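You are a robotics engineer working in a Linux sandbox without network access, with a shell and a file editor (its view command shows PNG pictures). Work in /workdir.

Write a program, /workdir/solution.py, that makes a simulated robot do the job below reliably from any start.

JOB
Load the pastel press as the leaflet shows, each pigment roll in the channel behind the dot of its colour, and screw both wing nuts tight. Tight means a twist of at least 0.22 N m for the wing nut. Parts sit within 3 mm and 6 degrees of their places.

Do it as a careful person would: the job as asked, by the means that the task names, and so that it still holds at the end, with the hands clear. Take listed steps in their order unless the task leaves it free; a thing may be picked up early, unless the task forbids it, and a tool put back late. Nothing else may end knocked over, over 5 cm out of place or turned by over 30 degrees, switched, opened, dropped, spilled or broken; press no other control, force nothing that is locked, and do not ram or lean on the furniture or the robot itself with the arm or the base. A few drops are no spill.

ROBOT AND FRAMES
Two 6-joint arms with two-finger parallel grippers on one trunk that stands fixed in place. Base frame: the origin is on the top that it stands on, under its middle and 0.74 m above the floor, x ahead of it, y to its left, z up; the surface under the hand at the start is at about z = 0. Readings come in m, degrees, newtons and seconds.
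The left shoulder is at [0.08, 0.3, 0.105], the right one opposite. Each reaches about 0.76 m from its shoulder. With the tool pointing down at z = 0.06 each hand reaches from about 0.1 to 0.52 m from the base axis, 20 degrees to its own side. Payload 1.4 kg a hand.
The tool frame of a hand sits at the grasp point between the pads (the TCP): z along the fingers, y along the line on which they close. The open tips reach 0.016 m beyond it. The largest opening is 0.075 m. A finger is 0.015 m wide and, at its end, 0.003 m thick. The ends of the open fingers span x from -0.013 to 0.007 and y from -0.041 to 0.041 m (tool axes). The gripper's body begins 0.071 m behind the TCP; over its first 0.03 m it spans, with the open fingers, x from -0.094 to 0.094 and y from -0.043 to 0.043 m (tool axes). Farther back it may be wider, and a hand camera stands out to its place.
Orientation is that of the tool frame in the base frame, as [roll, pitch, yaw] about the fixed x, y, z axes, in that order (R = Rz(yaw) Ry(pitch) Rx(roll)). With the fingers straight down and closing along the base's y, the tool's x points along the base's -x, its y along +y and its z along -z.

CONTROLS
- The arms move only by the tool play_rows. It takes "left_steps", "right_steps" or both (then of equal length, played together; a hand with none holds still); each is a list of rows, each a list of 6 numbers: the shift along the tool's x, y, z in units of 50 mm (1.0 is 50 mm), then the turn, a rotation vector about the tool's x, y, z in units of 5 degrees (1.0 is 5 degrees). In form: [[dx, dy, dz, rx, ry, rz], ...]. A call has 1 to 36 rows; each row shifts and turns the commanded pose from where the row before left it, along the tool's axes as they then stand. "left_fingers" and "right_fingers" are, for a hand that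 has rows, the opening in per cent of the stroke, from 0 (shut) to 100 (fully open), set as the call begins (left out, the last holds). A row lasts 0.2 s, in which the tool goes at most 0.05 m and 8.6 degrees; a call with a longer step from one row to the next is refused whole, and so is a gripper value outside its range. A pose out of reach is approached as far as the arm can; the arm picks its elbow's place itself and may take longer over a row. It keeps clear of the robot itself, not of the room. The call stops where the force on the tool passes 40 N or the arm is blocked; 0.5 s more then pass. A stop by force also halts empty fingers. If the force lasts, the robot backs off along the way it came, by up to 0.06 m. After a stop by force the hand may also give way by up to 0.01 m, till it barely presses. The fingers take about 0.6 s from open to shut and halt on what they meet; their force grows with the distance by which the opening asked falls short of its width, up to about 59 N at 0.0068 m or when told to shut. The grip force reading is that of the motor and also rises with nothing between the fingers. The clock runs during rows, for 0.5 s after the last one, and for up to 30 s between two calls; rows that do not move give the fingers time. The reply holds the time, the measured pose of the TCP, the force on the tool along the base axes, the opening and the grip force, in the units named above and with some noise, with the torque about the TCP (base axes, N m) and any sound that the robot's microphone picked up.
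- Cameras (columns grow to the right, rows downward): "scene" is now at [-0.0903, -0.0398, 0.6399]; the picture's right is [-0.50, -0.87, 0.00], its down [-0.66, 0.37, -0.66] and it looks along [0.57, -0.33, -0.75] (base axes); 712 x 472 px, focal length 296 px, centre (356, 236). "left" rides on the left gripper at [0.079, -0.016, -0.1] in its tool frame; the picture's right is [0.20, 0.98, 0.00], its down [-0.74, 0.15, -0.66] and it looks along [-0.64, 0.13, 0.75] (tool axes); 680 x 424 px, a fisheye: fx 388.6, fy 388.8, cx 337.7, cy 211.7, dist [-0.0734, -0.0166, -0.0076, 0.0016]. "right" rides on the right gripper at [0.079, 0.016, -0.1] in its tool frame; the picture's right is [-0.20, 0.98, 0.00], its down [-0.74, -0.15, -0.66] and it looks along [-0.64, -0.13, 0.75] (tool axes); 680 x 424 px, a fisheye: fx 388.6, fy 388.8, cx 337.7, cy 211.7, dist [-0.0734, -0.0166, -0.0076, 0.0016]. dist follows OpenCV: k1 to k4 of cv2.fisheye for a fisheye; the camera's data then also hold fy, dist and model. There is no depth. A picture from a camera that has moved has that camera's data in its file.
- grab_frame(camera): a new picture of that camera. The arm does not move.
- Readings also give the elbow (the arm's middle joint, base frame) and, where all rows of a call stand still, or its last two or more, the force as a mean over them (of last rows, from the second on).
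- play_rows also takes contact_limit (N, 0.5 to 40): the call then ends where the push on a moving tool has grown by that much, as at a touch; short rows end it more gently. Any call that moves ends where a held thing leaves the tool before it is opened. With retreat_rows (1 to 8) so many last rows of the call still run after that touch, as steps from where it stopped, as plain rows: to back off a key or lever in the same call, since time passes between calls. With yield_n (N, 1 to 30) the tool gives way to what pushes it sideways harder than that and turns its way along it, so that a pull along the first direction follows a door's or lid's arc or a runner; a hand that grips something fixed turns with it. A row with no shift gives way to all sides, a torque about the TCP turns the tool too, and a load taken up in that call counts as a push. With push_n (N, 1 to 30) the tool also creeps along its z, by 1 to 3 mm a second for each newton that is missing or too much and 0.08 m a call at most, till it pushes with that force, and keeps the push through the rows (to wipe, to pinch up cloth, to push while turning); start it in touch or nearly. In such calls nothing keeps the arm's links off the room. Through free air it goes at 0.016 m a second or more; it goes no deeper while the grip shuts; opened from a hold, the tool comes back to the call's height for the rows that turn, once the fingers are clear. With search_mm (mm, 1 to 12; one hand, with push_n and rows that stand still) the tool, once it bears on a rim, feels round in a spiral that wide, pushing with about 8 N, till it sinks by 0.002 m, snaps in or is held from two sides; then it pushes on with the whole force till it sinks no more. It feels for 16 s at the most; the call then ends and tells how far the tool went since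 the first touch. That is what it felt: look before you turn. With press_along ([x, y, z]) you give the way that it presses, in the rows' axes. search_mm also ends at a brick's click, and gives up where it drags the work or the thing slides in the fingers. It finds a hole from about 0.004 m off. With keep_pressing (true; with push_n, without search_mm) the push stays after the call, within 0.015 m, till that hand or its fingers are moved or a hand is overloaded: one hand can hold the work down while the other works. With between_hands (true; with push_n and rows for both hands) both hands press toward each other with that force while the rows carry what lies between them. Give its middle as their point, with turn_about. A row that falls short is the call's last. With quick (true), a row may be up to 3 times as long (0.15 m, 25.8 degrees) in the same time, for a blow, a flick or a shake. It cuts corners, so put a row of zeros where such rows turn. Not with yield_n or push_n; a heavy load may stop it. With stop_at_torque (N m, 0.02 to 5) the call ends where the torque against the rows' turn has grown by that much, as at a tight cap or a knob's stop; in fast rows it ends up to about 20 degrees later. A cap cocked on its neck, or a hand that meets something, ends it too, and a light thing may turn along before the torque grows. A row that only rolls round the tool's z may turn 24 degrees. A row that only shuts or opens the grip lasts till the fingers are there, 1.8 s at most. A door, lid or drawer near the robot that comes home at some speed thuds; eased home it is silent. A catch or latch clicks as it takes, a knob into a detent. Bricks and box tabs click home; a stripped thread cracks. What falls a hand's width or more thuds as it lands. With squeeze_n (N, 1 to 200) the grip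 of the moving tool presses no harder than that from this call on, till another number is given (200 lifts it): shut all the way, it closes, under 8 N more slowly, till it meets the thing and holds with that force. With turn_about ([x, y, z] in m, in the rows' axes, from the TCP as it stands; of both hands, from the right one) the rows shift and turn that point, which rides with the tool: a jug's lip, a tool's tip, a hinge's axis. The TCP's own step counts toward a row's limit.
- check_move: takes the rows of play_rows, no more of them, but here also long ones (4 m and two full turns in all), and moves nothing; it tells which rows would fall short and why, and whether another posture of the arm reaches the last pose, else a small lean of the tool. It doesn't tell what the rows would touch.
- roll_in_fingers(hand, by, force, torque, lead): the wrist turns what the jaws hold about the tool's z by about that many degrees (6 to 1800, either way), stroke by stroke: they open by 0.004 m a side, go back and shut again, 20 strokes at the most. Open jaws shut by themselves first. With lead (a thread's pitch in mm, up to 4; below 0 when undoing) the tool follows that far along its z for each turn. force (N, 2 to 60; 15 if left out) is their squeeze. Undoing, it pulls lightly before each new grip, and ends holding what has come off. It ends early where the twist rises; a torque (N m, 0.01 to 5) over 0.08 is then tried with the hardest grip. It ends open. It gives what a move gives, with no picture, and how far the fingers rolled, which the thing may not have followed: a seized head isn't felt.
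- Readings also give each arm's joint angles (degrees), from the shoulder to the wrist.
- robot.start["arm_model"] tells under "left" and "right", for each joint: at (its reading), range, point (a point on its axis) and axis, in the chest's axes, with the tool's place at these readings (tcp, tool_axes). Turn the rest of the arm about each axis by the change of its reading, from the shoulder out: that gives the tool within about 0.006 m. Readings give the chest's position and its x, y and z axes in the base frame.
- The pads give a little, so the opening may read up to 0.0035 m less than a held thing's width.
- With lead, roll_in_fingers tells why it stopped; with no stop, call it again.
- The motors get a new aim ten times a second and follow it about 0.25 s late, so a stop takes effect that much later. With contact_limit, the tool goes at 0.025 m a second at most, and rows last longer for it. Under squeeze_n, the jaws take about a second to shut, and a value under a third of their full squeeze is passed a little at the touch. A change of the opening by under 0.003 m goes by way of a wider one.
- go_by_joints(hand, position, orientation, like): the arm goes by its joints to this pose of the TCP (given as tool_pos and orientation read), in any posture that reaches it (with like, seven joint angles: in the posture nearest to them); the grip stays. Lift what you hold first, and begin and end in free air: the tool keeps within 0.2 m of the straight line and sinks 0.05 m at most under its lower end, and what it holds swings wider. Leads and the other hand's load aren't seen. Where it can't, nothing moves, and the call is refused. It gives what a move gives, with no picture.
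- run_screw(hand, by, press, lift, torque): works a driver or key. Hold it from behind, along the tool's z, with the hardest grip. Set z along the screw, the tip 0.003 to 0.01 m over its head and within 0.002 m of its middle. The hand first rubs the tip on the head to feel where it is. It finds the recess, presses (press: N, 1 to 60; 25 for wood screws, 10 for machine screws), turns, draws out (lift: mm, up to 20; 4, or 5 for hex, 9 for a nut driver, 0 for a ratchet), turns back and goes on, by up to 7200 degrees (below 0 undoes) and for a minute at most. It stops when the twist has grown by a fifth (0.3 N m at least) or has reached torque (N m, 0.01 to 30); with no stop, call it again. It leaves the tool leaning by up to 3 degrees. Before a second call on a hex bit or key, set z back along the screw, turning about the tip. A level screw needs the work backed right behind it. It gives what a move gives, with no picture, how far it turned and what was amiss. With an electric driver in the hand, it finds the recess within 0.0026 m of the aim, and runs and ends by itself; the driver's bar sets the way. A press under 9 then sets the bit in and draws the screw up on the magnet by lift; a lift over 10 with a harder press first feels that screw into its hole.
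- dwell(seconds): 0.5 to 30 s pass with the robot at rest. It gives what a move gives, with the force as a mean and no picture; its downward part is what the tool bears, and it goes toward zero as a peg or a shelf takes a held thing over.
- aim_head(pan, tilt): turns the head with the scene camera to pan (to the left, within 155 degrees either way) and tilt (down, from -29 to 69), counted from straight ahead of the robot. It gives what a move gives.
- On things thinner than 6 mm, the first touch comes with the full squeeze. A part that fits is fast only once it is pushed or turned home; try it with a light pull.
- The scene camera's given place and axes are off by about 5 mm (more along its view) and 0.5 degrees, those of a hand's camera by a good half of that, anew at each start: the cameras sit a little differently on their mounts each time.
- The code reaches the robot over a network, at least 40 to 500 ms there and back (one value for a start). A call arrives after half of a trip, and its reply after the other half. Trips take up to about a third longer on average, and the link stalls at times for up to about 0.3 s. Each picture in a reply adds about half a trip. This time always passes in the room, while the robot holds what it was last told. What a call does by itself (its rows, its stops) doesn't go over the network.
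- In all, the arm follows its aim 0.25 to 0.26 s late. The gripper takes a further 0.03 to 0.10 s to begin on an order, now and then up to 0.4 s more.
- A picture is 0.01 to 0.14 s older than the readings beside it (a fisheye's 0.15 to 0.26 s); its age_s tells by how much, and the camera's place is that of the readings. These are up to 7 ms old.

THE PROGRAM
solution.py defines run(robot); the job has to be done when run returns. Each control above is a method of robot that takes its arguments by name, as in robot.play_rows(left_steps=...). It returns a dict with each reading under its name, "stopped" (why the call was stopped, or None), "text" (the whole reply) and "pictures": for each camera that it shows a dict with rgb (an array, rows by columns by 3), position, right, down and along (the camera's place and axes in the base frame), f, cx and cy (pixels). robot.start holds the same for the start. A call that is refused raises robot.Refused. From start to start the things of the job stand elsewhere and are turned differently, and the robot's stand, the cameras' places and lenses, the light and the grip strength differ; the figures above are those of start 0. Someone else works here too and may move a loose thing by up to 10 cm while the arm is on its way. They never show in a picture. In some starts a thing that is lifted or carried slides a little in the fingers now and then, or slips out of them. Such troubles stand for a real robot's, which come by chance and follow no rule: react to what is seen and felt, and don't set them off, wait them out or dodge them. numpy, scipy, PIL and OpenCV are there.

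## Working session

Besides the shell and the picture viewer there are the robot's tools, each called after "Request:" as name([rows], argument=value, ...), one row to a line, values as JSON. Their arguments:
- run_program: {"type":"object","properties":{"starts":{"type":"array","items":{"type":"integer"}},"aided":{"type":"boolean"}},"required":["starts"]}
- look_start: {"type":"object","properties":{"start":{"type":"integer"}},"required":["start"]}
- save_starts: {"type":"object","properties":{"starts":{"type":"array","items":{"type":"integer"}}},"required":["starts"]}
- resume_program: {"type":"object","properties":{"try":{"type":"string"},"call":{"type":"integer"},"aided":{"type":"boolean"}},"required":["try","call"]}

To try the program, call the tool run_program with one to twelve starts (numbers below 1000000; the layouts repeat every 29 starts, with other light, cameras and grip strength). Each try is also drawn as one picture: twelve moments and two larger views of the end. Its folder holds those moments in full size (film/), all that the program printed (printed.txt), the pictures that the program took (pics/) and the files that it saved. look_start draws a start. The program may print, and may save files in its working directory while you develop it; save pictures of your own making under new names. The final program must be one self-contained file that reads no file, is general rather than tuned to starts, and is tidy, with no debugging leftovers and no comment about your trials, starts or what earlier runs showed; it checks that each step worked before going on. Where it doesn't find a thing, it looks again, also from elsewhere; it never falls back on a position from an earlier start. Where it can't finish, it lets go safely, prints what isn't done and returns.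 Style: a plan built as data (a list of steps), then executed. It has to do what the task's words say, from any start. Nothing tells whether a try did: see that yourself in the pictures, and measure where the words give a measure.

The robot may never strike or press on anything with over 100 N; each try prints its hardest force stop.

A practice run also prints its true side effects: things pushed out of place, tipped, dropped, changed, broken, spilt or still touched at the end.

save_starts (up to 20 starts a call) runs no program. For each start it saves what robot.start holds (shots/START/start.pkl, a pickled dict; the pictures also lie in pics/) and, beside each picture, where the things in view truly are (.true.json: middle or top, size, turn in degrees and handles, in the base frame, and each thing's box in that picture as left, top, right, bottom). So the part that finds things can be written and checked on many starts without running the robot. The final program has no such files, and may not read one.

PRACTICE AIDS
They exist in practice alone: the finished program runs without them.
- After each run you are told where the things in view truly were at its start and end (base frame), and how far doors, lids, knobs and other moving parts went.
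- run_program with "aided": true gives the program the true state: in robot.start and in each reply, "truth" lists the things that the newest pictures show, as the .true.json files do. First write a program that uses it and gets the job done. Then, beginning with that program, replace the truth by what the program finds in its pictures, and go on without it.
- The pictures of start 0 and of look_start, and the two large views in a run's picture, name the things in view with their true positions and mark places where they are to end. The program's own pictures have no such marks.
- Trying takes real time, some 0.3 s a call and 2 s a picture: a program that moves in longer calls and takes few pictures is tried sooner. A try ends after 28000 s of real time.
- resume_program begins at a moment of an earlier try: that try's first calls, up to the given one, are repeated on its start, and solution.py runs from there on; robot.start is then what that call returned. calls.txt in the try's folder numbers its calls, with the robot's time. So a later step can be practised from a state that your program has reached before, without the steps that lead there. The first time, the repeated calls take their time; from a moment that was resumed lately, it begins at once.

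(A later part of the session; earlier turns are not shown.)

```bash
cd /workdir; mkdir -p dev v; cat > dev/lay.py <<'E'
import json,pickle,numpy as np,cv2
ims=[]
for s in range(29):
    d=pickle.load(open(f'shots/{s}/start.pkl','rb'))
    T={}
    for c in ['scene','left','right']:
        for t in json.load(open(f'shots/{s}/pics/000_{c}.true.json'))['things']:
            T[(t['name'],tuple(t['centre']))]=t
    print('---',s,d['head pan, tilt'],d['pictures']['scene']['position'],d['pictures']['scene']['f'],d['pictures']['scene']['rgb'].shape)
    for k in sorted(T):
        t=T[k];print('  ',t['name'][:22].ljust(22),t['centre'],t['size'],t['yaw'],t['tilt'],t['foot_top_z'])
    ims.append(d['pictures']['scene']['rgb'])
for k in range(0,29,6):
    a=[cv2.resize(i,(712,472)) for i in ims[k:k+6]]
    while len(a)<6:a.append(a[0]*0)
    cv2.imwrite(f'v/sc{k}.png',np.vstack([np.hstack(a[i:i+2]) for i in (0,2,4)])[...,::-1])
E
python3 dev/lay.py; python3 -c "import cv2,scipy,numpy;print(cv2.__version__,scipy.__version__,numpy.__version__)"; python3 -c "import matplotlib"; python3 -c "import mujoco"; which gcc
```

```text
--- 0 [-29.8, 49.0] [-0.0903 -0.0398  0.6399] 296.3 (472, 712, 3)
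   blue pigment roll      [0.313, -0.168, 0.026] [0.016, 0.045, 0.016] 135.0 0 [0.018, 0.034]
   leaflet                [0.266, -0.52, 0.133] [0.42, 0.193, 0.265] 143.0 0 [0.0, 0.265]
   lower mould            [0.793, -0.362, 0.016] [0.166, 0.058, 0.018] -52.0 10 [0.0, 0.032]
   press bed              [0.525, -0.323, 0.042] [0.19, 0.092, 0.064] 135.0 0 [0.01, 0.074]
   press work board       [0.521, -0.327, 0.011] [0.76, 0.3, 0.021] 135.0 0 [0.0, 0.021]
   red pigment roll       [0.351, -0.207, 0.026] [0.016, 0.045, 0.016] 135.0 0 [0.018, 0.034]
   steel-backed upper mou [0.612, -0.497, 0.02] [0.166, 0.058, 0.02] -109.0 0 [0.01, 0.03]
   wing nut               [0.343, -0.046, 0.023] [0.041, 0.018, 0.025] 70.0 0 [0.01, 0.035]
   wing nut               [0.422, -0.115, 0.023] [0.041, 0.018, 0.025] 135.0 0 [0.01, 0.035]
   yellow pigment roll    [0.274, -0.129, 0.026] [0.016, 0.045, 0.016] 135.0 0 [0.018, 0.034]
--- 1 [-33.3, 56.1] [-0.0991 -0.04    0.6302] 306.5 (472, 712, 3)
   blue pigment roll      [0.242, -0.098, 0.026] [0.016, 0.045, 0.016] 135.0 0 [0.018, 0.034]
   leaflet                [0.282, -0.529, 0.133] [0.42, 0.193, 0.265] 140.0 0 [0.0, 0.265]
   lower mould            [0.728, -0.396, 0.019] [0.166, 0.058, 0.018] 89.0 0 [0.01, 0.028]
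   press bed              [0.455, -0.252, 0.042] [0.19, 0.092, 0.064] 135.0 0 [0.01, 0.074]
   press work board       [0.45, -0.257, 0.011] [0.76, 0.3, 0.021] 135.0 0 [0.0, 0.021]
   red pigment roll       [0.281, -0.136, 0.026] [0.016, 0.045, 0.016] 135.0 0 [0.018, 0.034]
   steel-backed upper mou [0.6, -0.523, 0.02] [0.166, 0.058, 0.02] 175.0 0 [0.01, 0.03]
   wing nut               [0.291, 0.016, 0.023] [0.041, 0.018, 0.025] 135.0 0 [0.01, 0.035]
   wing nut               [0.351, -0.045, 0.023] [0.041, 0.018, 0.025] 135.0 0 [0.01, 0.035]
   yellow pigment roll    [0.203, -0.059, 0.026] [0.016, 0.045, 0.016] 135.0 0 [0.018, 0.034]
--- 2 [-5.7, 57.2] [-0.0886 -0.0071  0.629 ] 309.6 (472, 712, 3)
   blue pigment roll      [0.242, -0.098, 0.026] [0.016, 0.045, 0.016] 135.0 0 [0.018, 0.034]
   leaflet                [0.283, -0.533, 0.133] [0.42, 0.193, 0.265] 139.0 0 [0.0, 0.265]
   lower mould            [0.777, -0.356, 0.018] [0.166, 0.058, 0.018] -77.0 7 [0.0, 0.035]
   press bed              [0.455, -0.252, 0.042] [0.19, 0.092, 0.064] 135.0 0 [0.01, 0.074]
   press work board       [0.45, -0.257, 0.011] [0.76, 0.3, 0.021] 135.0 0 [0.0, 0.021]
   red pigment roll       [0.281, -0.136, 0.026] [0.016, 0.045, 0.016] 135.0 0 [0.018, 0.034]
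   steel-backed upper mou [0.61, -0.195, 0.019] [0.166, 0.058, 0.02] 7.0 6 [0.0, 0.039]
   wing nut               [0.291, 0.016, 0.023] [0.041, 0.018, 0.025] 135.0 0 [0.01, 0.035]
   wing nut               [0.329, -0.047, 0.023] [0.041, 0.018, 0.025] -144.0 0 [0.01, 0.035]
   yellow pigment roll    [0.203, -0.059, 0.026] [0.016, 0.045, 0.016] 135.0 0 [0.018, 0.034]
--- 3 [-21.6, 50.2] [-0.0865 -0.029   0.6382] 346.3 (472, 712, 3)
   blue pigment roll      [0.242, -0.168, 0.026] [0.016, 0.045, 0.016] 135.0 0 [0.018, 0.034]
   leaflet                [0.232, -0.544, 0.133] [0.42, 0.193, 0.265] 125.0 0 [0.0, 0.265]
   lower mould            [0.725, -0.407, 0.019] [0.166, 0.058, 0.018] 161.0 0 [0.01, 0.028]
   press bed              [0.455, -0.323, 0.042] [0.19, 0.092, 0.064] 135.0 0 [0.01, 0.074]
   press work board       [0.45, -0.327, 0.011] [0.76, 0.3, 0.021] 135.0 0 [0.0, 0.021]
   red pigment roll       [0.281, -0.207, 0.026] [0.016, 0.045, 0.016] 135.0 0 [0.018, 0.034]
   steel-backed upper mou [0.665, -0.58, 0.02] [0.166, 0.058, 0.02] 164.0 0 [0.01, 0.03]
   wing nut               [0.291, -0.055, 0.023] [0.041, 0.018, 0.025] 135.0 0 [0.01, 0.035]
   wing nut               [0.345, -0.132, 0.023] [0.041, 0.018, 0.025] -37.0 0 [0.01, 0.035]
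   yellow pigment roll    [0.203, -0.129, 0.026] [0.016, 0.045, 0.016] 135.0 0 [0.018, 0.034]
--- 4 [3.7, 54.2] [-0.0851  0.0049  0.6329] 265.2 (472, 712, 3)
   blue pigment roll      [0.242, -0.098, 0.026] [0.016, 0.045, 0.016] 135.0 0 [0.018, 0.034]
   leaflet                [0.289, -0.535, 0.133] [0.42, 0.193, 0.265] 122.0 0 [0.0, 0.265]
   lower mould            [0.634, -0.453, 0.019] [0.166, 0.058, 0.018] 49.0 0 [0.01, 0.028]
   press bed              [0.455, -0.252, 0.042] [0.19, 0.092, 0.064] 135.0 0 [0.01, 0.074]
   press work board       [0.45, -0.257, 0.011] [0.76, 0.3, 0.021] 135.0 0 [0.0, 0.021]
   red pigment roll       [0.281, -0.136, 0.026] [0.016, 0.045, 0.016] 135.0 0 [0.018, 0.034]
   steel-backed upper mou [0.605, -0.188, 0.019] [0.166, 0.058, 0.02] -165.0 6 [0.0, 0.038]
   wing nut               [0.291, 0.016, 0.023] [0.041, 0.018, 0.025] 135.0 0 [0.01, 0.035]
   wing nut               [0.351, -0.045, 0.023] [0.041, 0.018, 0.025] 135.0 0 [0.01, 0.035]
   yellow pigment roll    [0.203, -0.059, 0.026] [0.016, 0.045, 0.016] 135.0 0 [0.018, 0.034]
--- 5 [-21.8, 56.2] [-0.0924 -0.027   0.6302] 302.1 (472, 712, 3)
   blue pigment roll      [0.242, -0.098, 0.026] [0.016, 0.045, 0.016] 135.0 0 [0.018, 0.034]
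   leaflet                [0.275, -0.504, 0.133] [0.42, 0.193, 0.265] 128.0 0 [0.0, 0.265]
   lower mould            [0.771, -0.375, 0.019] [0.166, 0.058, 0.018] -57.0 0 [0.01, 0.028]
   press bed              [0.455, -0.252, 0.042] [0.19, 0.092, 0.064] 135.0 0 [0.01, 0.074]
   press work board       [0.45, -0.257, 0.011] [0.76, 0.3, 0.021] 135.0 0 [0.0, 0.021]
   red pigment roll       [0.281, -0.136, 0.026] [0.016, 0.045, 0.016] 135.0 0 [0.018, 0.034]
   steel-backed upper mou [0.598, -0.501, 0.02] [0.166, 0.058, 0.02] 25.0 0 [0.01, 0.03]
   wing nut               [0.274, 0.011, 0.023] [0.041, 0.018, 0.025] -84.0 0 [0.01, 0.035]
   wing nut               [0.337, -0.045, 0.023] [0.041, 0.018, 0.025] 153.0 0 [0.01, 0.035]
   yellow pigment roll    [0.203, -0.059, 0.026] [0.016, 0.045, 0.016] 135.0 0 [0.018, 0.034]
--- 6 [-14.7, 42.2] [-0.0767 -0.0218  0.6497] 277.4 (472, 712, 3)
   blue pigment roll      [0.242, -0.168, 0.026] [0.016, 0.045, 0.016] 135.0 0 [0.018, 0.034]
   leaflet                [0.242, -0.561, 0.133] [0.42, 0.193, 0.265] 138.0 0 [0.0, 0.265]
   lower mould            [0.767, -0.455, 0.019] [0.166, 0.058, 0.018] -83.0 0 [0.01, 0.028]
   press bed              [0.455, -0.323, 0.042] [0.19, 0.092, 0.064] 135.0 0 [0.01, 0.074]
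   press work board       [0.45, -0.327, 0.011] [0.76, 0.3, 0.021] 135.0 0 [0.0, 0.021]
   red pigment roll       [0.281, -0.207, 0.026] [0.016, 0.045, 0.016] 135.0 0 [0.018, 0.034]
   steel-backed upper mou [0.552, -0.519, 0.02] [0.166, 0.058, 0.02] 159.0 0 [0.01, 0.03]
   wing nut               [0.29, -0.035, 0.023] [0.041, 0.018, 0.025] -29.0 0 [0.01, 0.035]
   wing nut               [0.351, -0.115, 0.023] [0.041, 0.018, 0.025] 135.0 0 [0.01, 0.035]
   yellow pigment roll    [0.203, -0.129, 0.026] [0.016, 0.045, 0.016] 135.0 0 [0.018, 0.034]
--- 7 [-14.1, 56.9] [-0.0901 -0.0176  0.6294] 314.9 (472, 712, 3)
   blue pigment roll      [0.242, -0.098, 0.026] [0.016, 0.045, 0.016] 135.0 0 [0.018, 0.034]
   leaflet                [0.282, -0.518, 0.133] [0.42, 0.193, 0.265] 131.0 0 [0.0, 0.265]
   lower mould            [0.554, -0.181, 0.019] [0.166, 0.058, 0.018] -67.0 0 [0.01, 0.028]
   press bed              [0.455, -0.252, 0.042] [0.19, 0.092, 0.064] 135.0 0 [0.01, 0.074]
   press work board       [0.45, -0.257, 0.011] [0.76, 0.3, 0.021] 135.0 0 [0.0, 0.021]
   red pigment roll       [0.281, -0.136, 0.026] [0.016, 0.045, 0.016] 135.0 0 [0.018, 0.034]
   steel-backed upper mou [0.66, -0.54, 0.02] [0.166, 0.058, 0.02] 180.0 0 [0.01, 0.03]
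   wing nut               [0.291, 0.016, 0.023] [0.041, 0.018, 0.025] 135.0 0 [0.01, 0.035]
   wing nut               [0.351, -0.045, 0.023] [0.041, 0.018, 0.025] 135.0 0 [0.01, 0.035]
   yellow pigment roll    [0.203, -0.059, 0.026] [0.016, 0.045, 0.016] 135.0 0 [0.018, 0.034]
--- 8 [-30.7, 58.0] [-0.0992 -0.0361  0.6278] 351.0 (472, 712, 3)
   blue pigment roll      [0.242, -0.098, 0.026] [0.016, 0.045, 0.016] 135.0 0 [0.018, 0.034]
   leaflet                [0.317, -0.535, 0.133] [0.42, 0.193, 0.265] 139.0 0 [0.0, 0.265]
   lower mould            [0.582, -0.196, 0.019] [0.166, 0.058, 0.018] 139.0 0 [0.01, 0.028]
   press bed              [0.455, -0.252, 0.042] [0.19, 0.092, 0.064] 135.0 0 [0.01, 0.074]
   press work board       [0.45, -0.257, 0.011] [0.76, 0.3, 0.021] 135.0 0 [0.0, 0.021]
   red pigment roll       [0.281, -0.136, 0.026] [0.016, 0.045, 0.016] 135.0 0 [0.018, 0.034]
   steel-backed upper mou [0.598, -0.443, 0.02] [0.166, 0.058, 0.02] -45.0 0 [0.01, 0.03]
   wing nut               [0.291, 0.016, 0.023] [0.041, 0.018, 0.025] 135.0 0 [0.01, 0.035]
   wing nut               [0.351, -0.045, 0.023] [0.041, 0.018, 0.025] 135.0 0 [0.01, 0.035]
   yellow pigment roll    [0.203, -0.059, 0.026] [0.016, 0.045, 0.016] 135.0 0 [0.018, 0.034]
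--- 9 [-1.5, 45.7] [-0.0768 -0.0021  0.6445] 307.4 (472, 712, 3)
   blue pigment roll      [0.29, 0.052, 0.026] [0.016, 0.045, 0.016] 180.0 0 [0.018, 0.034]
   leaflet                [0.556, -0.219, 0.133] [0.42, 0.193, 0.265] 172.0 0 [0.0, 0.265]
   lower mould            [0.689, 0.258, 0.017] [0.166, 0.058, 0.018] -147.0 6 [0.0, 0.033]
   press bed              [0.55, 0.093, 0.042] [0.19, 0.092, 0.064] 180.0 0 [0.01, 0.074]
   press work board       [0.55, 0.087, 0.011] [0.76, 0.3, 0.021] 180.0 0 [0.0, 0.021]
   red pigment roll       [0.345, 0.052, 0.026] [0.016, 0.045, 0.016] 180.0 0 [0.018, 0.034]
   steel-backed upper mou [0.752, 0.02, 0.02] [0.166, 0.058, 0.02] 149.0 0 [0.01, 0.03]
   wing nut               [0.245, 0.167, 0.023] [0.041, 0.018, 0.025] 180.0 0 [0.01, 0.035]
   wing nut               [0.33, 0.167, 0.023] [0.041, 0.018, 0.025] 180.0 0 [0.01, 0.035]
   yellow pigment roll    [0.235, 0.052, 0.026] [0.016, 0.045, 0.016] 180.0 0 [0.018, 0.034]
--- 10 [-27.0, 53.8] [-0.0928 -0.0343  0.6333] 364.5 (472, 712, 3)
   blue pigment roll      [0.242, -0.168, 0.026] [0.016, 0.045, 0.016] 135.0 0 [0.018, 0.034]
   leaflet                [0.22, -0.551, 0.133] [0.42, 0.193, 0.265] 131.0 0 [0.0, 0.265]
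   lower mould            [0.741, -0.455, 0.019] [0.166, 0.058, 0.018] -82.0 0 [0.01, 0.028]
   press bed              [0.455, -0.323, 0.042] [0.19, 0.092, 0.064] 135.0 0 [0.01, 0.074]
   press work board       [0.45, -0.327, 0.011] [0.76, 0.3, 0.021] 135.0 0 [0.0, 0.021]
   red pigment roll       [0.281, -0.207, 0.026] [0.016, 0.045, 0.016] 135.0 0 [0.018, 0.034]
   steel-backed upper mou [0.593, -0.614, 0.02] [0.166, 0.058, 0.02] 86.0 0 [0.01, 0.03]
   wing nut               [0.291, -0.055, 0.023] [0.041, 0.018, 0.025] 135.0 0 [0.01, 0.035]
   wing nut               [0.351, -0.115, 0.023] [0.041, 0.018, 0.025] 135.0 0 [0.01, 0.035]
   yellow pigment roll    [0.203, -0.129, 0.026] [0.016, 0.045, 0.016] 135.0 0 [0.018, 0.034]
--- 11 [13.6, 44.2] [-0.0779  0.0199  0.6467] 360.7 (472, 712, 3)
   blue pigment roll      [0.29, 0.052, 0.026] [0.016, 0.045, 0.016] 180.0 0 [0.018, 0.034]
   leaflet                [0.629, -0.221, 0.133] [0.42, 0.193, 0.265] 169.0 0 [0.0, 0.265]
   lower mould            [0.746, 0.255, 0.017] [0.166, 0.058, 0.018] 156.0 7 [0.0, 0.033]
   press bed              [0.55, 0.093, 0.042] [0.19, 0.092, 0.064] 180.0 0 [0.01, 0.074]
   press work board       [0.55, 0.087, 0.011] [0.76, 0.3, 0.021] 180.0 0 [0.0, 0.021]
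   red pigment roll       [0.345, 0.052, 0.026] [0.016, 0.045, 0.016] 180.0 0 [0.018, 0.034]
   steel-backed upper mou [0.797, 0.084, 0.02] [0.166, 0.058, 0.02] -55.0 0 [0.01, 0.03]
   wing nut               [0.245, 0.167, 0.023] [0.041, 0.018, 0.025] 180.0 0 [0.01, 0.035]
   wing nut               [0.328, 0.158, 0.023] [0.041, 0.018, 0.025] 111.0 0 [0.01, 0.035]
   yellow pigment roll    [0.235, 0.052, 0.026] [0.016, 0.045, 0.016] 180.0 0 [0.018, 0.034]
--- 12 [-19.5, 46.5] [-0.0822 -0.0275  0.6434] 357.7 (472, 712, 3)
   blue pigment roll      [0.242, -0.168, 0.026] [0.016, 0.045, 0.016] 135.0 0 [0.018, 0.034]
   leaflet                [0.275, -0.541, 0.133] [0.42, 0.193, 0.265] 132.0 0 [0.0, 0.265]
   lower mould            [0.733, -0.518, 0.019] [0.166, 0.058, 0.018] 8.0 0 [0.01, 0.028]
   press bed              [0.455, -0.323, 0.042] [0.19, 0.092, 0.064] 135.0 0 [0.01, 0.074]
   press work board       [0.45, -0.327, 0.011] [0.76, 0.3, 0.021] 135.0 0 [0.0, 0.021]
   red pigment roll       [0.251, -0.194, 0.026] [0.016, 0.045, 0.016] 148.0 90 [0.018, 0.034]
   steel-backed upper mou [0.395, -0.419, 0.02] [0.166, 0.058, 0.02] 145.0 0 [0.01, 0.03]
   wing nut               [0.301, -0.073, 0.023] [0.041, 0.018, 0.025] 96.0 0 [0.01, 0.035]
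   wing nut               [0.351, -0.115, 0.023] [0.041, 0.018, 0.025] 135.0 0 [0.01, 0.035]
   yellow pigment roll    [0.203, -0.129, 0.026] [0.016, 0.045, 0.016] 135.0 0 [0.018, 0.034]
--- 13 [-8.8, 54.0] [-0.0856 -0.0116  0.633 ] 277.0 (472, 712, 3)
   blue pigment roll      [0.313, -0.168, 0.026] [0.016, 0.045, 0.016] 135.0 0 [0.018, 0.034]
   leaflet                [0.286, -0.531, 0.133] [0.42, 0.193, 0.265] 136.0 0 [0.0, 0.265]
   lower mould            [0.645, -0.492, 0.019] [0.166, 0.058, 0.018] 112.0 0 [0.01, 0.028]
   press bed              [0.525, -0.323, 0.042] [0.19, 0.092, 0.064] 135.0 0 [0.01, 0.074]
   press work board       [0.521, -0.327, 0.011] [0.76, 0.3, 0.021] 135.0 0 [0.0, 0.021]
   red pigment roll       [0.374, -0.295, 0.018] [0.016, 0.045, 0.016] 116.0 100 [0.009, 0.027]
   steel-backed upper mou [0.734, -0.618, 0.02] [0.166, 0.058, 0.02] 52.0 0 [0.01, 0.03]
   wing nut               [0.375, -0.069, 0.023] [0.041, 0.018, 0.025] -81.0 0 [0.01, 0.035]
   wing nut               [0.422, -0.115, 0.023] [0.041, 0.018, 0.025] 135.0 0 [0.01, 0.035]
   yellow pigment roll    [0.274, -0.129, 0.026] [0.016, 0.045, 0.016] 135.0 0 [0.018, 0.034]
--- 14 [-36.1, 49.6] [-0.0956 -0.047   0.6391] 281.7 (472, 712, 3)
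   blue pigment roll      [0.313, -0.168, 0.026] [0.016, 0.045, 0.016] 135.0 0 [0.018, 0.034]
   leaflet                [0.26, -0.514, 0.133] [0.42, 0.193, 0.265] 138.0 0 [0.0, 0.265]
   lower mould            [0.774, -0.415, 0.019] [0.166, 0.058, 0.018] -103.0 0 [0.01, 0.028]
   press bed              [0.525, -0.323, 0.042] [0.19, 0.092, 0.064] 135.0 0 [0.01, 0.074]
   press work board       [0.521, -0.327, 0.011] [0.76, 0.3, 0.021] 135.0 0 [0.0, 0.021]
   red pigment roll       [0.351, -0.207, 0.026] [0.016, 0.045, 0.016] 135.0 0 [0.018, 0.034]
   steel-backed upper mou [0.589, -0.231, 0.02] [0.166, 0.058, 0.02] 137.0 0 [0.01, 0.03]
   wing nut               [0.362, -0.055, 0.023] [0.041, 0.018, 0.025] 135.0 0 [0.01, 0.035]
   wing nut               [0.441, -0.108, 0.023] [0.041, 0.018, 0.025] 71.0 0 [0.01, 0.035]
   yellow pigment roll    [0.274, -0.129, 0.026] [0.016, 0.045, 0.016] 135.0 0 [0.018, 0.034]
--- 15 [-7.6, 48.8] [-0.0803 -0.0106  0.64  ] 359.9 (472, 712, 3)
   blue pigment roll      [0.313, -0.168, 0.026] [0.016, 0.045, 0.016] 135.0 0 [0.018, 0.034]
   leaflet                [0.277, -0.504, 0.133] [0.42, 0.193, 0.265] 131.0 0 [0.0, 0.265]
   lower mould            [0.761, -0.409, 0.019] [0.166, 0.058, 0.018] 74.0 0 [0.01, 0.028]
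   press bed              [0.525, -0.323, 0.042] [0.19, 0.092, 0.064] 135.0 0 [0.01, 0.074]
   press work board       [0.521, -0.327, 0.011] [0.76, 0.3, 0.021] 135.0 0 [0.0, 0.021]
   red pigment roll       [0.347, -0.171, 0.026] [0.016, 0.045, 0.016] -138.0 90 [0.018, 0.034]
   steel-backed upper mou [0.61, -0.61, 0.02] [0.166, 0.058, 0.02] -132.0 0 [0.01, 0.03]
   wing nut               [0.362, -0.055, 0.023] [0.041, 0.018, 0.025] 135.0 0 [0.01, 0.035]
   wing nut               [0.426, -0.094, 0.023] [0.041, 0.018, 0.025] -26.0 0 [0.01, 0.035]
   yellow pigment roll    [0.274, -0.129, 0.026] [0.016, 0.045, 0.016] 135.0 0 [0.018, 0.034]
--- 16 [-12.7, 54.6] [-0.0872 -0.0165  0.6323] 325.8 (472, 712, 3)
   blue pigment roll      [0.19, 0.052, 0.026] [0.016, 0.045, 0.016] 180.0 0 [0.018, 0.034]
   leaflet                [0.542, -0.217, 0.133] [0.42, 0.193, 0.265] -176.0 0 [0.0, 0.265]
   lower mould            [0.803, 0.146, 0.019] [0.166, 0.058, 0.018] -108.0 0 [0.01, 0.028]
   press bed              [0.45, 0.093, 0.042] [0.19, 0.092, 0.064] -180.0 0 [0.01, 0.074]
   press work board       [0.45, 0.087, 0.011] [0.76, 0.3, 0.021] -180.0 0 [0.0, 0.021]
   red pigment roll       [0.245, 0.052, 0.026] [0.016, 0.045, 0.016] 180.0 0 [0.018, 0.034]
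   steel-backed upper mou [0.682, 0.032, 0.02] [0.166, 0.058, 0.02] -82.0 0 [0.01, 0.03]
   wing nut               [0.139, 0.148, 0.023] [0.041, 0.018, 0.025] -82.0 0 [0.01, 0.035]
   wing nut               [0.22, 0.152, 0.023] [0.041, 0.018, 0.025] 15.0 0 [0.01, 0.035]
   yellow pigment roll    [0.135, 0.052, 0.026] [0.016, 0.045, 0.016] 180.0 0 [0.018, 0.034]
--- 17 [-6.6, 54.0] [-0.0853 -0.0086  0.6329] 360.7 (472, 712, 3)
   blue pigment roll      [0.242, -0.098, 0.026] [0.016, 0.045, 0.016] 135.0 0 [0.018, 0.034]
   leaflet                [0.287, -0.489, 0.133] [0.42, 0.193, 0.265] 138.0 0 [0.0, 0.265]
   lower mould            [0.568, -0.166, 0.019] [0.166, 0.058, 0.018] -179.0 0 [0.01, 0.028]
   press bed              [0.455, -0.252, 0.042] [0.19, 0.092, 0.064] 135.0 0 [0.01, 0.074]
   press work board       [0.45, -0.257, 0.011] [0.76, 0.3, 0.021] 135.0 0 [0.0, 0.021]
   red pigment roll       [0.281, -0.136, 0.026] [0.016, 0.045, 0.016] 135.0 0 [0.018, 0.034]
   steel-backed upper mou [0.762, -0.379, 0.02] [0.166, 0.058, 0.02] 161.0 0 [0.01, 0.03]
   wing nut               [0.279, 0.006, 0.023] [0.041, 0.018, 0.025] -109.0 0 [0.01, 0.035]
   wing nut               [0.351, -0.045, 0.023] [0.041, 0.018, 0.025] 135.0 0 [0.01, 0.035]
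   yellow pigment roll    [0.203, -0.059, 0.026] [0.016, 0.045, 0.016] 135.0 0 [0.018, 0.034]
--- 18 [-22.2, 46.2] [-0.0834 -0.0314  0.6438] 366.3 (472, 712, 3)
   blue pigment roll      [0.313, -0.168, 0.026] [0.016, 0.045, 0.016] 135.0 0 [0.018, 0.034]
   leaflet                [0.307, -0.552, 0.133] [0.42, 0.193, 0.265] 144.0 0 [0.0, 0.265]
   lower mould            [0.784, -0.394, 0.019] [0.166, 0.058, 0.018] -176.0 0 [0.01, 0.028]
   press bed              [0.525, -0.323, 0.042] [0.19, 0.092, 0.064] 135.0 0 [0.01, 0.074]
   press work board       [0.521, -0.327, 0.011] [0.76, 0.3, 0.021] 135.0 0 [0.0, 0.021]
   red pigment roll       [0.351, -0.207, 0.026] [0.016, 0.045, 0.016] 135.0 0 [0.018, 0.034]
   steel-backed upper mou [0.648, -0.559, 0.02] [0.166, 0.058, 0.02] -136.0 0 [0.01, 0.03]
   wing nut               [0.362, -0.055, 0.023] [0.041, 0.018, 0.025] 135.0 0 [0.01, 0.035]
   wing nut               [0.422, -0.115, 0.023] [0.041, 0.018, 0.025] 135.0 0 [0.01, 0.035]
   yellow pigment roll    [0.274, -0.129, 0.026] [0.016, 0.045, 0.016] 135.0 0 [0.018, 0.034]
--- 19 [4.5, 53.3] [-0.0843  0.006   0.6339] 342.5 (472, 712, 3)
   blue pigment roll      [0.19, 0.063, 0.026] [0.016, 0.045, 0.016] 180.0 0 [0.018, 0.034]
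   leaflet                [0.254, -0.111, 0.14] [0.42, 0.193, 0.265] 174.0 4 [0.0, 0.28]
   lower mould            [0.723, 0.232, 0.019] [0.166, 0.058, 0.018] 135.0 0 [0.01, 0.028]
   press bed              [0.45, 0.093, 0.042] [0.19, 0.092, 0.064] 180.0 0 [0.01, 0.074]
   press work board       [0.45, 0.087, 0.011] [0.76, 0.3, 0.021] 180.0 0 [0.0, 0.021]
   red pigment roll       [0.244, 0.059, 0.026] [0.016, 0.045, 0.016] -180.0 2 [0.018, 0.034]
   steel-backed upper mou [0.698, -0.031, 0.02] [0.166, 0.058, 0.02] 13.0 0 [0.01, 0.03]
   wing nut               [0.145, 0.167, 0.023] [0.041, 0.018, 0.025] 180.0 0 [0.01, 0.035]
   wing nut               [0.23, 0.167, 0.023] [0.041, 0.018, 0.025] 180.0 0 [0.01, 0.035]
   yellow pigment roll    [0.135, 0.067, 0.026] [0.016, 0.045, 0.016] 180.0 0 [0.018, 0.034]
--- 20 [-38.8, 43.9] [-0.094  -0.0531  0.6472] 295.0 (472, 712, 3)
   blue pigment roll      [0.242, -0.168, 0.026] [0.016, 0.045, 0.016] 135.0 0 [0.018, 0.034]
   leaflet                [0.219, -0.551, 0.133] [0.42, 0.193, 0.265] 118.0 0 [0.0, 0.265]
   lower mould            [0.776, -0.491, 0.019] [0.166, 0.058, 0.018] -72.0 0 [0.01, 0.028]
   press bed              [0.455, -0.323, 0.042] [0.19, 0.092, 0.064] 135.0 0 [0.01, 0.074]
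   press work board       [0.45, -0.327, 0.011] [0.76, 0.3, 0.021] 135.0 0 [0.0, 0.021]
   red pigment roll       [0.281, -0.207, 0.026] [0.016, 0.045, 0.016] 135.0 0 [0.018, 0.034]
   steel-backed upper mou [0.544, -0.465, 0.02] [0.166, 0.058, 0.02] 44.0 0 [0.01, 0.03]
   wing nut               [0.291, -0.055, 0.023] [0.041, 0.018, 0.025] 135.0 0 [0.01, 0.035]
   wing nut               [0.351, -0.115, 0.023] [0.041, 0.018, 0.025] 135.0 0 [0.01, 0.035]
   yellow pigment roll    [0.203, -0.129, 0.026] [0.016, 0.045, 0.016] 135.0 0 [0.018, 0.034]
--- 21 [-3.4, 55.3] [-0.0863 -0.0044  0.6313] 280.7 (472, 712, 3)
   blue pigment roll      [0.242, -0.098, 0.026] [0.016, 0.045, 0.016] 135.0 0 [0.018, 0.034]
   leaflet                [0.262, -0.521, 0.133] [0.42, 0.193, 0.265] 146.0 0 [0.0, 0.265]
   lower mould            [0.734, -0.383, 0.019] [0.166, 0.058, 0.018] -60.0 0 [0.01, 0.028]
   press bed              [0.455, -0.252, 0.042] [0.19, 0.092, 0.064] 135.0 0 [0.01, 0.074]
   press work board       [0.45, -0.257, 0.011] [0.76, 0.3, 0.021] 135.0 0 [0.0, 0.021]
   red pigment roll       [0.281, -0.136, 0.026] [0.016, 0.045, 0.016] 135.0 0 [0.018, 0.034]
   steel-backed upper mou [0.6, -0.205, 0.02] [0.166, 0.058, 0.02] -65.0 0 [0.01, 0.03]
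   wing nut               [0.291, 0.016, 0.023] [0.041, 0.018, 0.025] 135.0 0 [0.01, 0.035]
   wing nut               [0.351, -0.045, 0.023] [0.041, 0.018, 0.025] 135.0 0 [0.01, 0.035]
   yellow pigment roll    [0.203, -0.059, 0.026] [0.016, 0.045, 0.016] 135.0 0 [0.018, 0.034]
--- 22 [-7.9, 56.3] [-0.088  -0.0101  0.6301] 266.6 (472, 712, 3)
   blue pigment roll      [0.242, -0.098, 0.026] [0.016, 0.045, 0.016] 135.0 0 [0.018, 0.034]
   leaflet                [0.281, -0.492, 0.133] [0.42, 0.193, 0.265] 129.0 0 [0.0, 0.265]
   lower mould            [0.618, -0.214, 0.019] [0.166, 0.058, 0.018] -40.0 0 [0.01, 0.028]
   red pigment roll       [0.281, -0.136, 0.026] [0.016, 0.045, 0.016] 135.0 0 [0.018, 0.034]
   steel-backed upper mou [0.58, -0.518, 0.02] [0.166, 0.058, 0.02] 139.0 0 [0.01, 0.03]
   wing nut               [0.291, 0.016, 0.023] [0.041, 0.018, 0.025] 135.0 0 [0.01, 0.035]
   wing nut               [0.351, -0.045, 0.023] [0.041, 0.018, 0.025] 135.0 0 [0.01, 0.035]
   yellow pigment roll    [0.203, -0.059, 0.026] [0.016, 0.045, 0.016] 135.0 0 [0.018, 0.034]
--- 23 [-29.2, 57.4] [-0.0975 -0.0349  0.6287] 303.3 (472, 712, 3)
   blue pigment roll      [0.242, -0.098, 0.026] [0.016, 0.045, 0.016] 135.0 0 [0.018, 0.034]
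   leaflet                [0.305, -0.544, 0.133] [0.42, 0.193, 0.265] 140.0 0 [0.0, 0.265]
   lower mould            [0.749, -0.313, 0.017] [0.166, 0.058, 0.018] -11.0 6 [0.0, 0.033]
   press bed              [0.455, -0.252, 0.042] [0.19, 0.092, 0.064] 135.0 0 [0.01, 0.074]
   press work board       [0.45, -0.257, 0.011] [0.76, 0.3, 0.021] 135.0 0 [0.0, 0.021]
   red pigment roll       [0.281, -0.136, 0.026] [0.016, 0.045, 0.016] 135.0 0 [0.018, 0.034]
   steel-backed upper mou [0.53, -0.434, 0.02] [0.166, 0.058, 0.02] 13.0 0 [0.01, 0.03]
   wing nut               [0.267, 0.013, 0.023] [0.041, 0.018, 0.025] 67.0 0 [0.01, 0.035]
   wing nut               [0.351, -0.045, 0.023] [0.041, 0.018, 0.025] 135.0 0 [0.01, 0.035]
   yellow pigment roll    [0.203, -0.059, 0.026] [0.016, 0.045, 0.016] 135.0 0 [0.018, 0.034]
--- 24 [-3.9, 45.9] [-0.0772 -0.0055  0.6442] 293.2 (472, 712, 3)
   blue pigment roll      [0.29, 0.052, 0.026] [0.016, 0.045, 0.016] 180.0 0 [0.018, 0.034]
   leaflet                [0.563, -0.215, 0.133] [0.42, 0.193, 0.265] -173.0 0 [0.0, 0.265]
   lower mould            [0.696, 0.199, 0.019] [0.166, 0.058, 0.018] -12.0 0 [0.01, 0.028]
   press bed              [0.55, 0.093, 0.042] [0.19, 0.092, 0.064] -180.0 0 [0.01, 0.074]
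   press work board       [0.55, 0.087, 0.011] [0.76, 0.3, 0.021] -180.0 0 [0.0, 0.021]
   red pigment roll       [0.345, 0.052, 0.026] [0.016, 0.045, 0.016] 180.0 0 [0.018, 0.034]
   steel-backed upper mou [0.754, 0.048, 0.02] [0.166, 0.058, 0.02] 11.0 0 [0.01, 0.03]
   wing nut               [0.232, 0.177, 0.023] [0.041, 0.018, 0.025] 113.0 0 [0.01, 0.035]
   wing nut               [0.33, 0.167, 0.023] [0.041, 0.018, 0.025] -180.0 0 [0.01, 0.035]
   yellow pigment roll    [0.235, 0.052, 0.026] [0.016, 0.045, 0.016] 180.0 0 [0.018, 0.034]
--- 25 [9.8, 57.3] [-0.0894  0.0122  0.6288] 343.8 (472, 712, 3)
   blue pigment roll      [0.19, 0.052, 0.026] [0.016, 0.045, 0.016] 180.0 0 [0.018, 0.034]
   leaflet                [0.554, -0.202, 0.133] [0.42, 0.193, 0.265] 176.0 0 [0.0, 0.265]
   lower mould            [0.753, 0.208, 0.019] [0.166, 0.058, 0.018] -179.0 0 [0.01, 0.028]
   press bed              [0.45, 0.093, 0.042] [0.19, 0.092, 0.064] -180.0 0 [0.01, 0.074]
   press work board       [0.45, 0.087, 0.011] [0.76, 0.3, 0.021] -180.0 0 [0.0, 0.021]
   red pigment roll       [0.245, 0.052, 0.026] [0.016, 0.045, 0.016] 180.0 0 [0.018, 0.034]
   steel-backed upper mou [0.708, 0.008, 0.02] [0.166, 0.058, 0.02] 35.0 0 [0.01, 0.03]
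   wing nut               [0.144, 0.184, 0.023] [0.041, 0.018, 0.025] 148.0 0 [0.01, 0.035]
   wing nut               [0.23, 0.167, 0.023] [0.041, 0.018, 0.025] -180.0 0 [0.01, 0.035]
   yellow pigment roll    [0.135, 0.052, 0.026] [0.016, 0.045, 0.016] 180.0 0 [0.018, 0.034]
--- 26 [-3.5, 56.9] [-0.0881 -0.0044  0.6292] 352.1 (472, 712, 3)
   blue pigment roll      [0.242, -0.168, 0.026] [0.016, 0.045, 0.016] 135.0 0 [0.018, 0.034]
   leaflet                [0.208, -0.539, 0.133] [0.42, 0.193, 0.265] 133.0 0 [0.0, 0.265]
   lower mould            [0.755, -0.467, 0.019] [0.166, 0.058, 0.018] -96.0 0 [0.01, 0.028]
   press bed              [0.455, -0.323, 0.042] [0.19, 0.092, 0.064] 135.0 0 [0.01, 0.074]
   press work board       [0.45, -0.327, 0.011] [0.76, 0.3, 0.021] 135.0 0 [0.0, 0.021]
   red pigment roll       [0.281, -0.207, 0.026] [0.016, 0.045, 0.016] 135.0 0 [0.018, 0.034]
   steel-backed upper mou [0.618, -0.598, 0.02] [0.166, 0.058, 0.02] 106.0 0 [0.01, 0.03]
   wing nut               [0.291, -0.055, 0.023] [0.041, 0.018, 0.025] 135.0 0 [0.01, 0.035]
   wing nut               [0.351, -0.115, 0.023] [0.041, 0.018, 0.025] 135.0 0 [0.01, 0.035]
   yellow pigment roll    [0.203, -0.129, 0.026] [0.016, 0.045, 0.016] 135.0 0 [0.018, 0.034]
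--- 27 [-39.6, 48.4] [-0.0977 -0.0515  0.6407] 290.0 (472, 712, 3)
   blue pigment roll      [0.313, -0.168, 0.026] [0.016, 0.045, 0.016] 135.0 0 [0.018, 0.034]
   leaflet                [0.285, -0.546, 0.133] [0.42, 0.193, 0.265] 136.0 0 [0.0, 0.265]
   lower mould            [0.648, -0.537, 0.019] [0.166, 0.058, 0.018] -170.0 0 [0.01, 0.028]
   press bed              [0.525, -0.323, 0.042] [0.19, 0.092, 0.064] 135.0 0 [0.01, 0.074]
   press work board       [0.521, -0.327, 0.011] [0.76, 0.3, 0.021] 135.0 0 [0.0, 0.021]
   red pigment roll       [0.351, -0.207, 0.026] [0.016, 0.045, 0.016] 135.0 0 [0.018, 0.034]
   steel-backed upper mou [0.641, -0.257, 0.02] [0.166, 0.058, 0.02] -44.0 0 [0.01, 0.03]
   wing nut               [0.362, -0.055, 0.023] [0.041, 0.018, 0.025] 135.0 0 [0.01, 0.035]
   wing nut               [0.422, -0.115, 0.023] [0.041, 0.018, 0.025] 135.0 0 [0.01, 0.035]
   yellow pigment roll    [0.274, -0.129, 0.026] [0.016, 0.045, 0.016] 135.0 0 [0.018, 0.034]
--- 28 [24.5, 61.3] [-0.0992  0.0277  0.6239] 272.9 (472, 712, 3)
   blue pigment roll      [0.19, 0.052, 0.026] [0.016, 0.045, 0.016] -180.0 0 [0.018, 0.034]
   leaflet                [0.522, -0.216, 0.133] [0.42, 0.193, 0.265] 172.0 0 [0.0, 0.265]
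   lower mould            [0.697, 0.179, 0.019] [0.166, 0.058, 0.018] 167.0 0 [0.01, 0.028]
   press bed              [0.45, 0.093, 0.042] [0.19, 0.092, 0.064] -180.0 0 [0.01, 0.074]
   press work board       [0.45, 0.087, 0.011] [0.76, 0.3, 0.021] -180.0 0 [0.0, 0.021]
   red pigment roll       [0.245, 0.052, 0.026] [0.016, 0.045, 0.016] -180.0 0 [0.018, 0.034]
   steel-backed upper mou [0.696, -0.004, 0.02] [0.166, 0.058, 0.02] 9.0 0 [0.01, 0.03]
   wing nut               [0.134, 0.184, 0.023] [0.041, 0.018, 0.025] 153.0 0 [0.01, 0.035]
   wing nut               [0.23, 0.167, 0.023] [0.041, 0.018, 0.025] -180.0 0 [0.01, 0.035]
   yellow pigment roll    [0.135, 0.052, 0.026] [0.016, 0.045, 0.016] -180.0 0 [0.018, 0.034]
4.12.0 1.16.1 2.3.5Traceback (most recent call last):
  File "<string>", line 1, in <module>
    import matplotlib
ModuleNotFoundError: No module named 'matplotlib'
which: no gcc in (/usr/local/sbin:/usr/local/bin:/usr/sbin:/usr/bin:/sbin:/bin)
```

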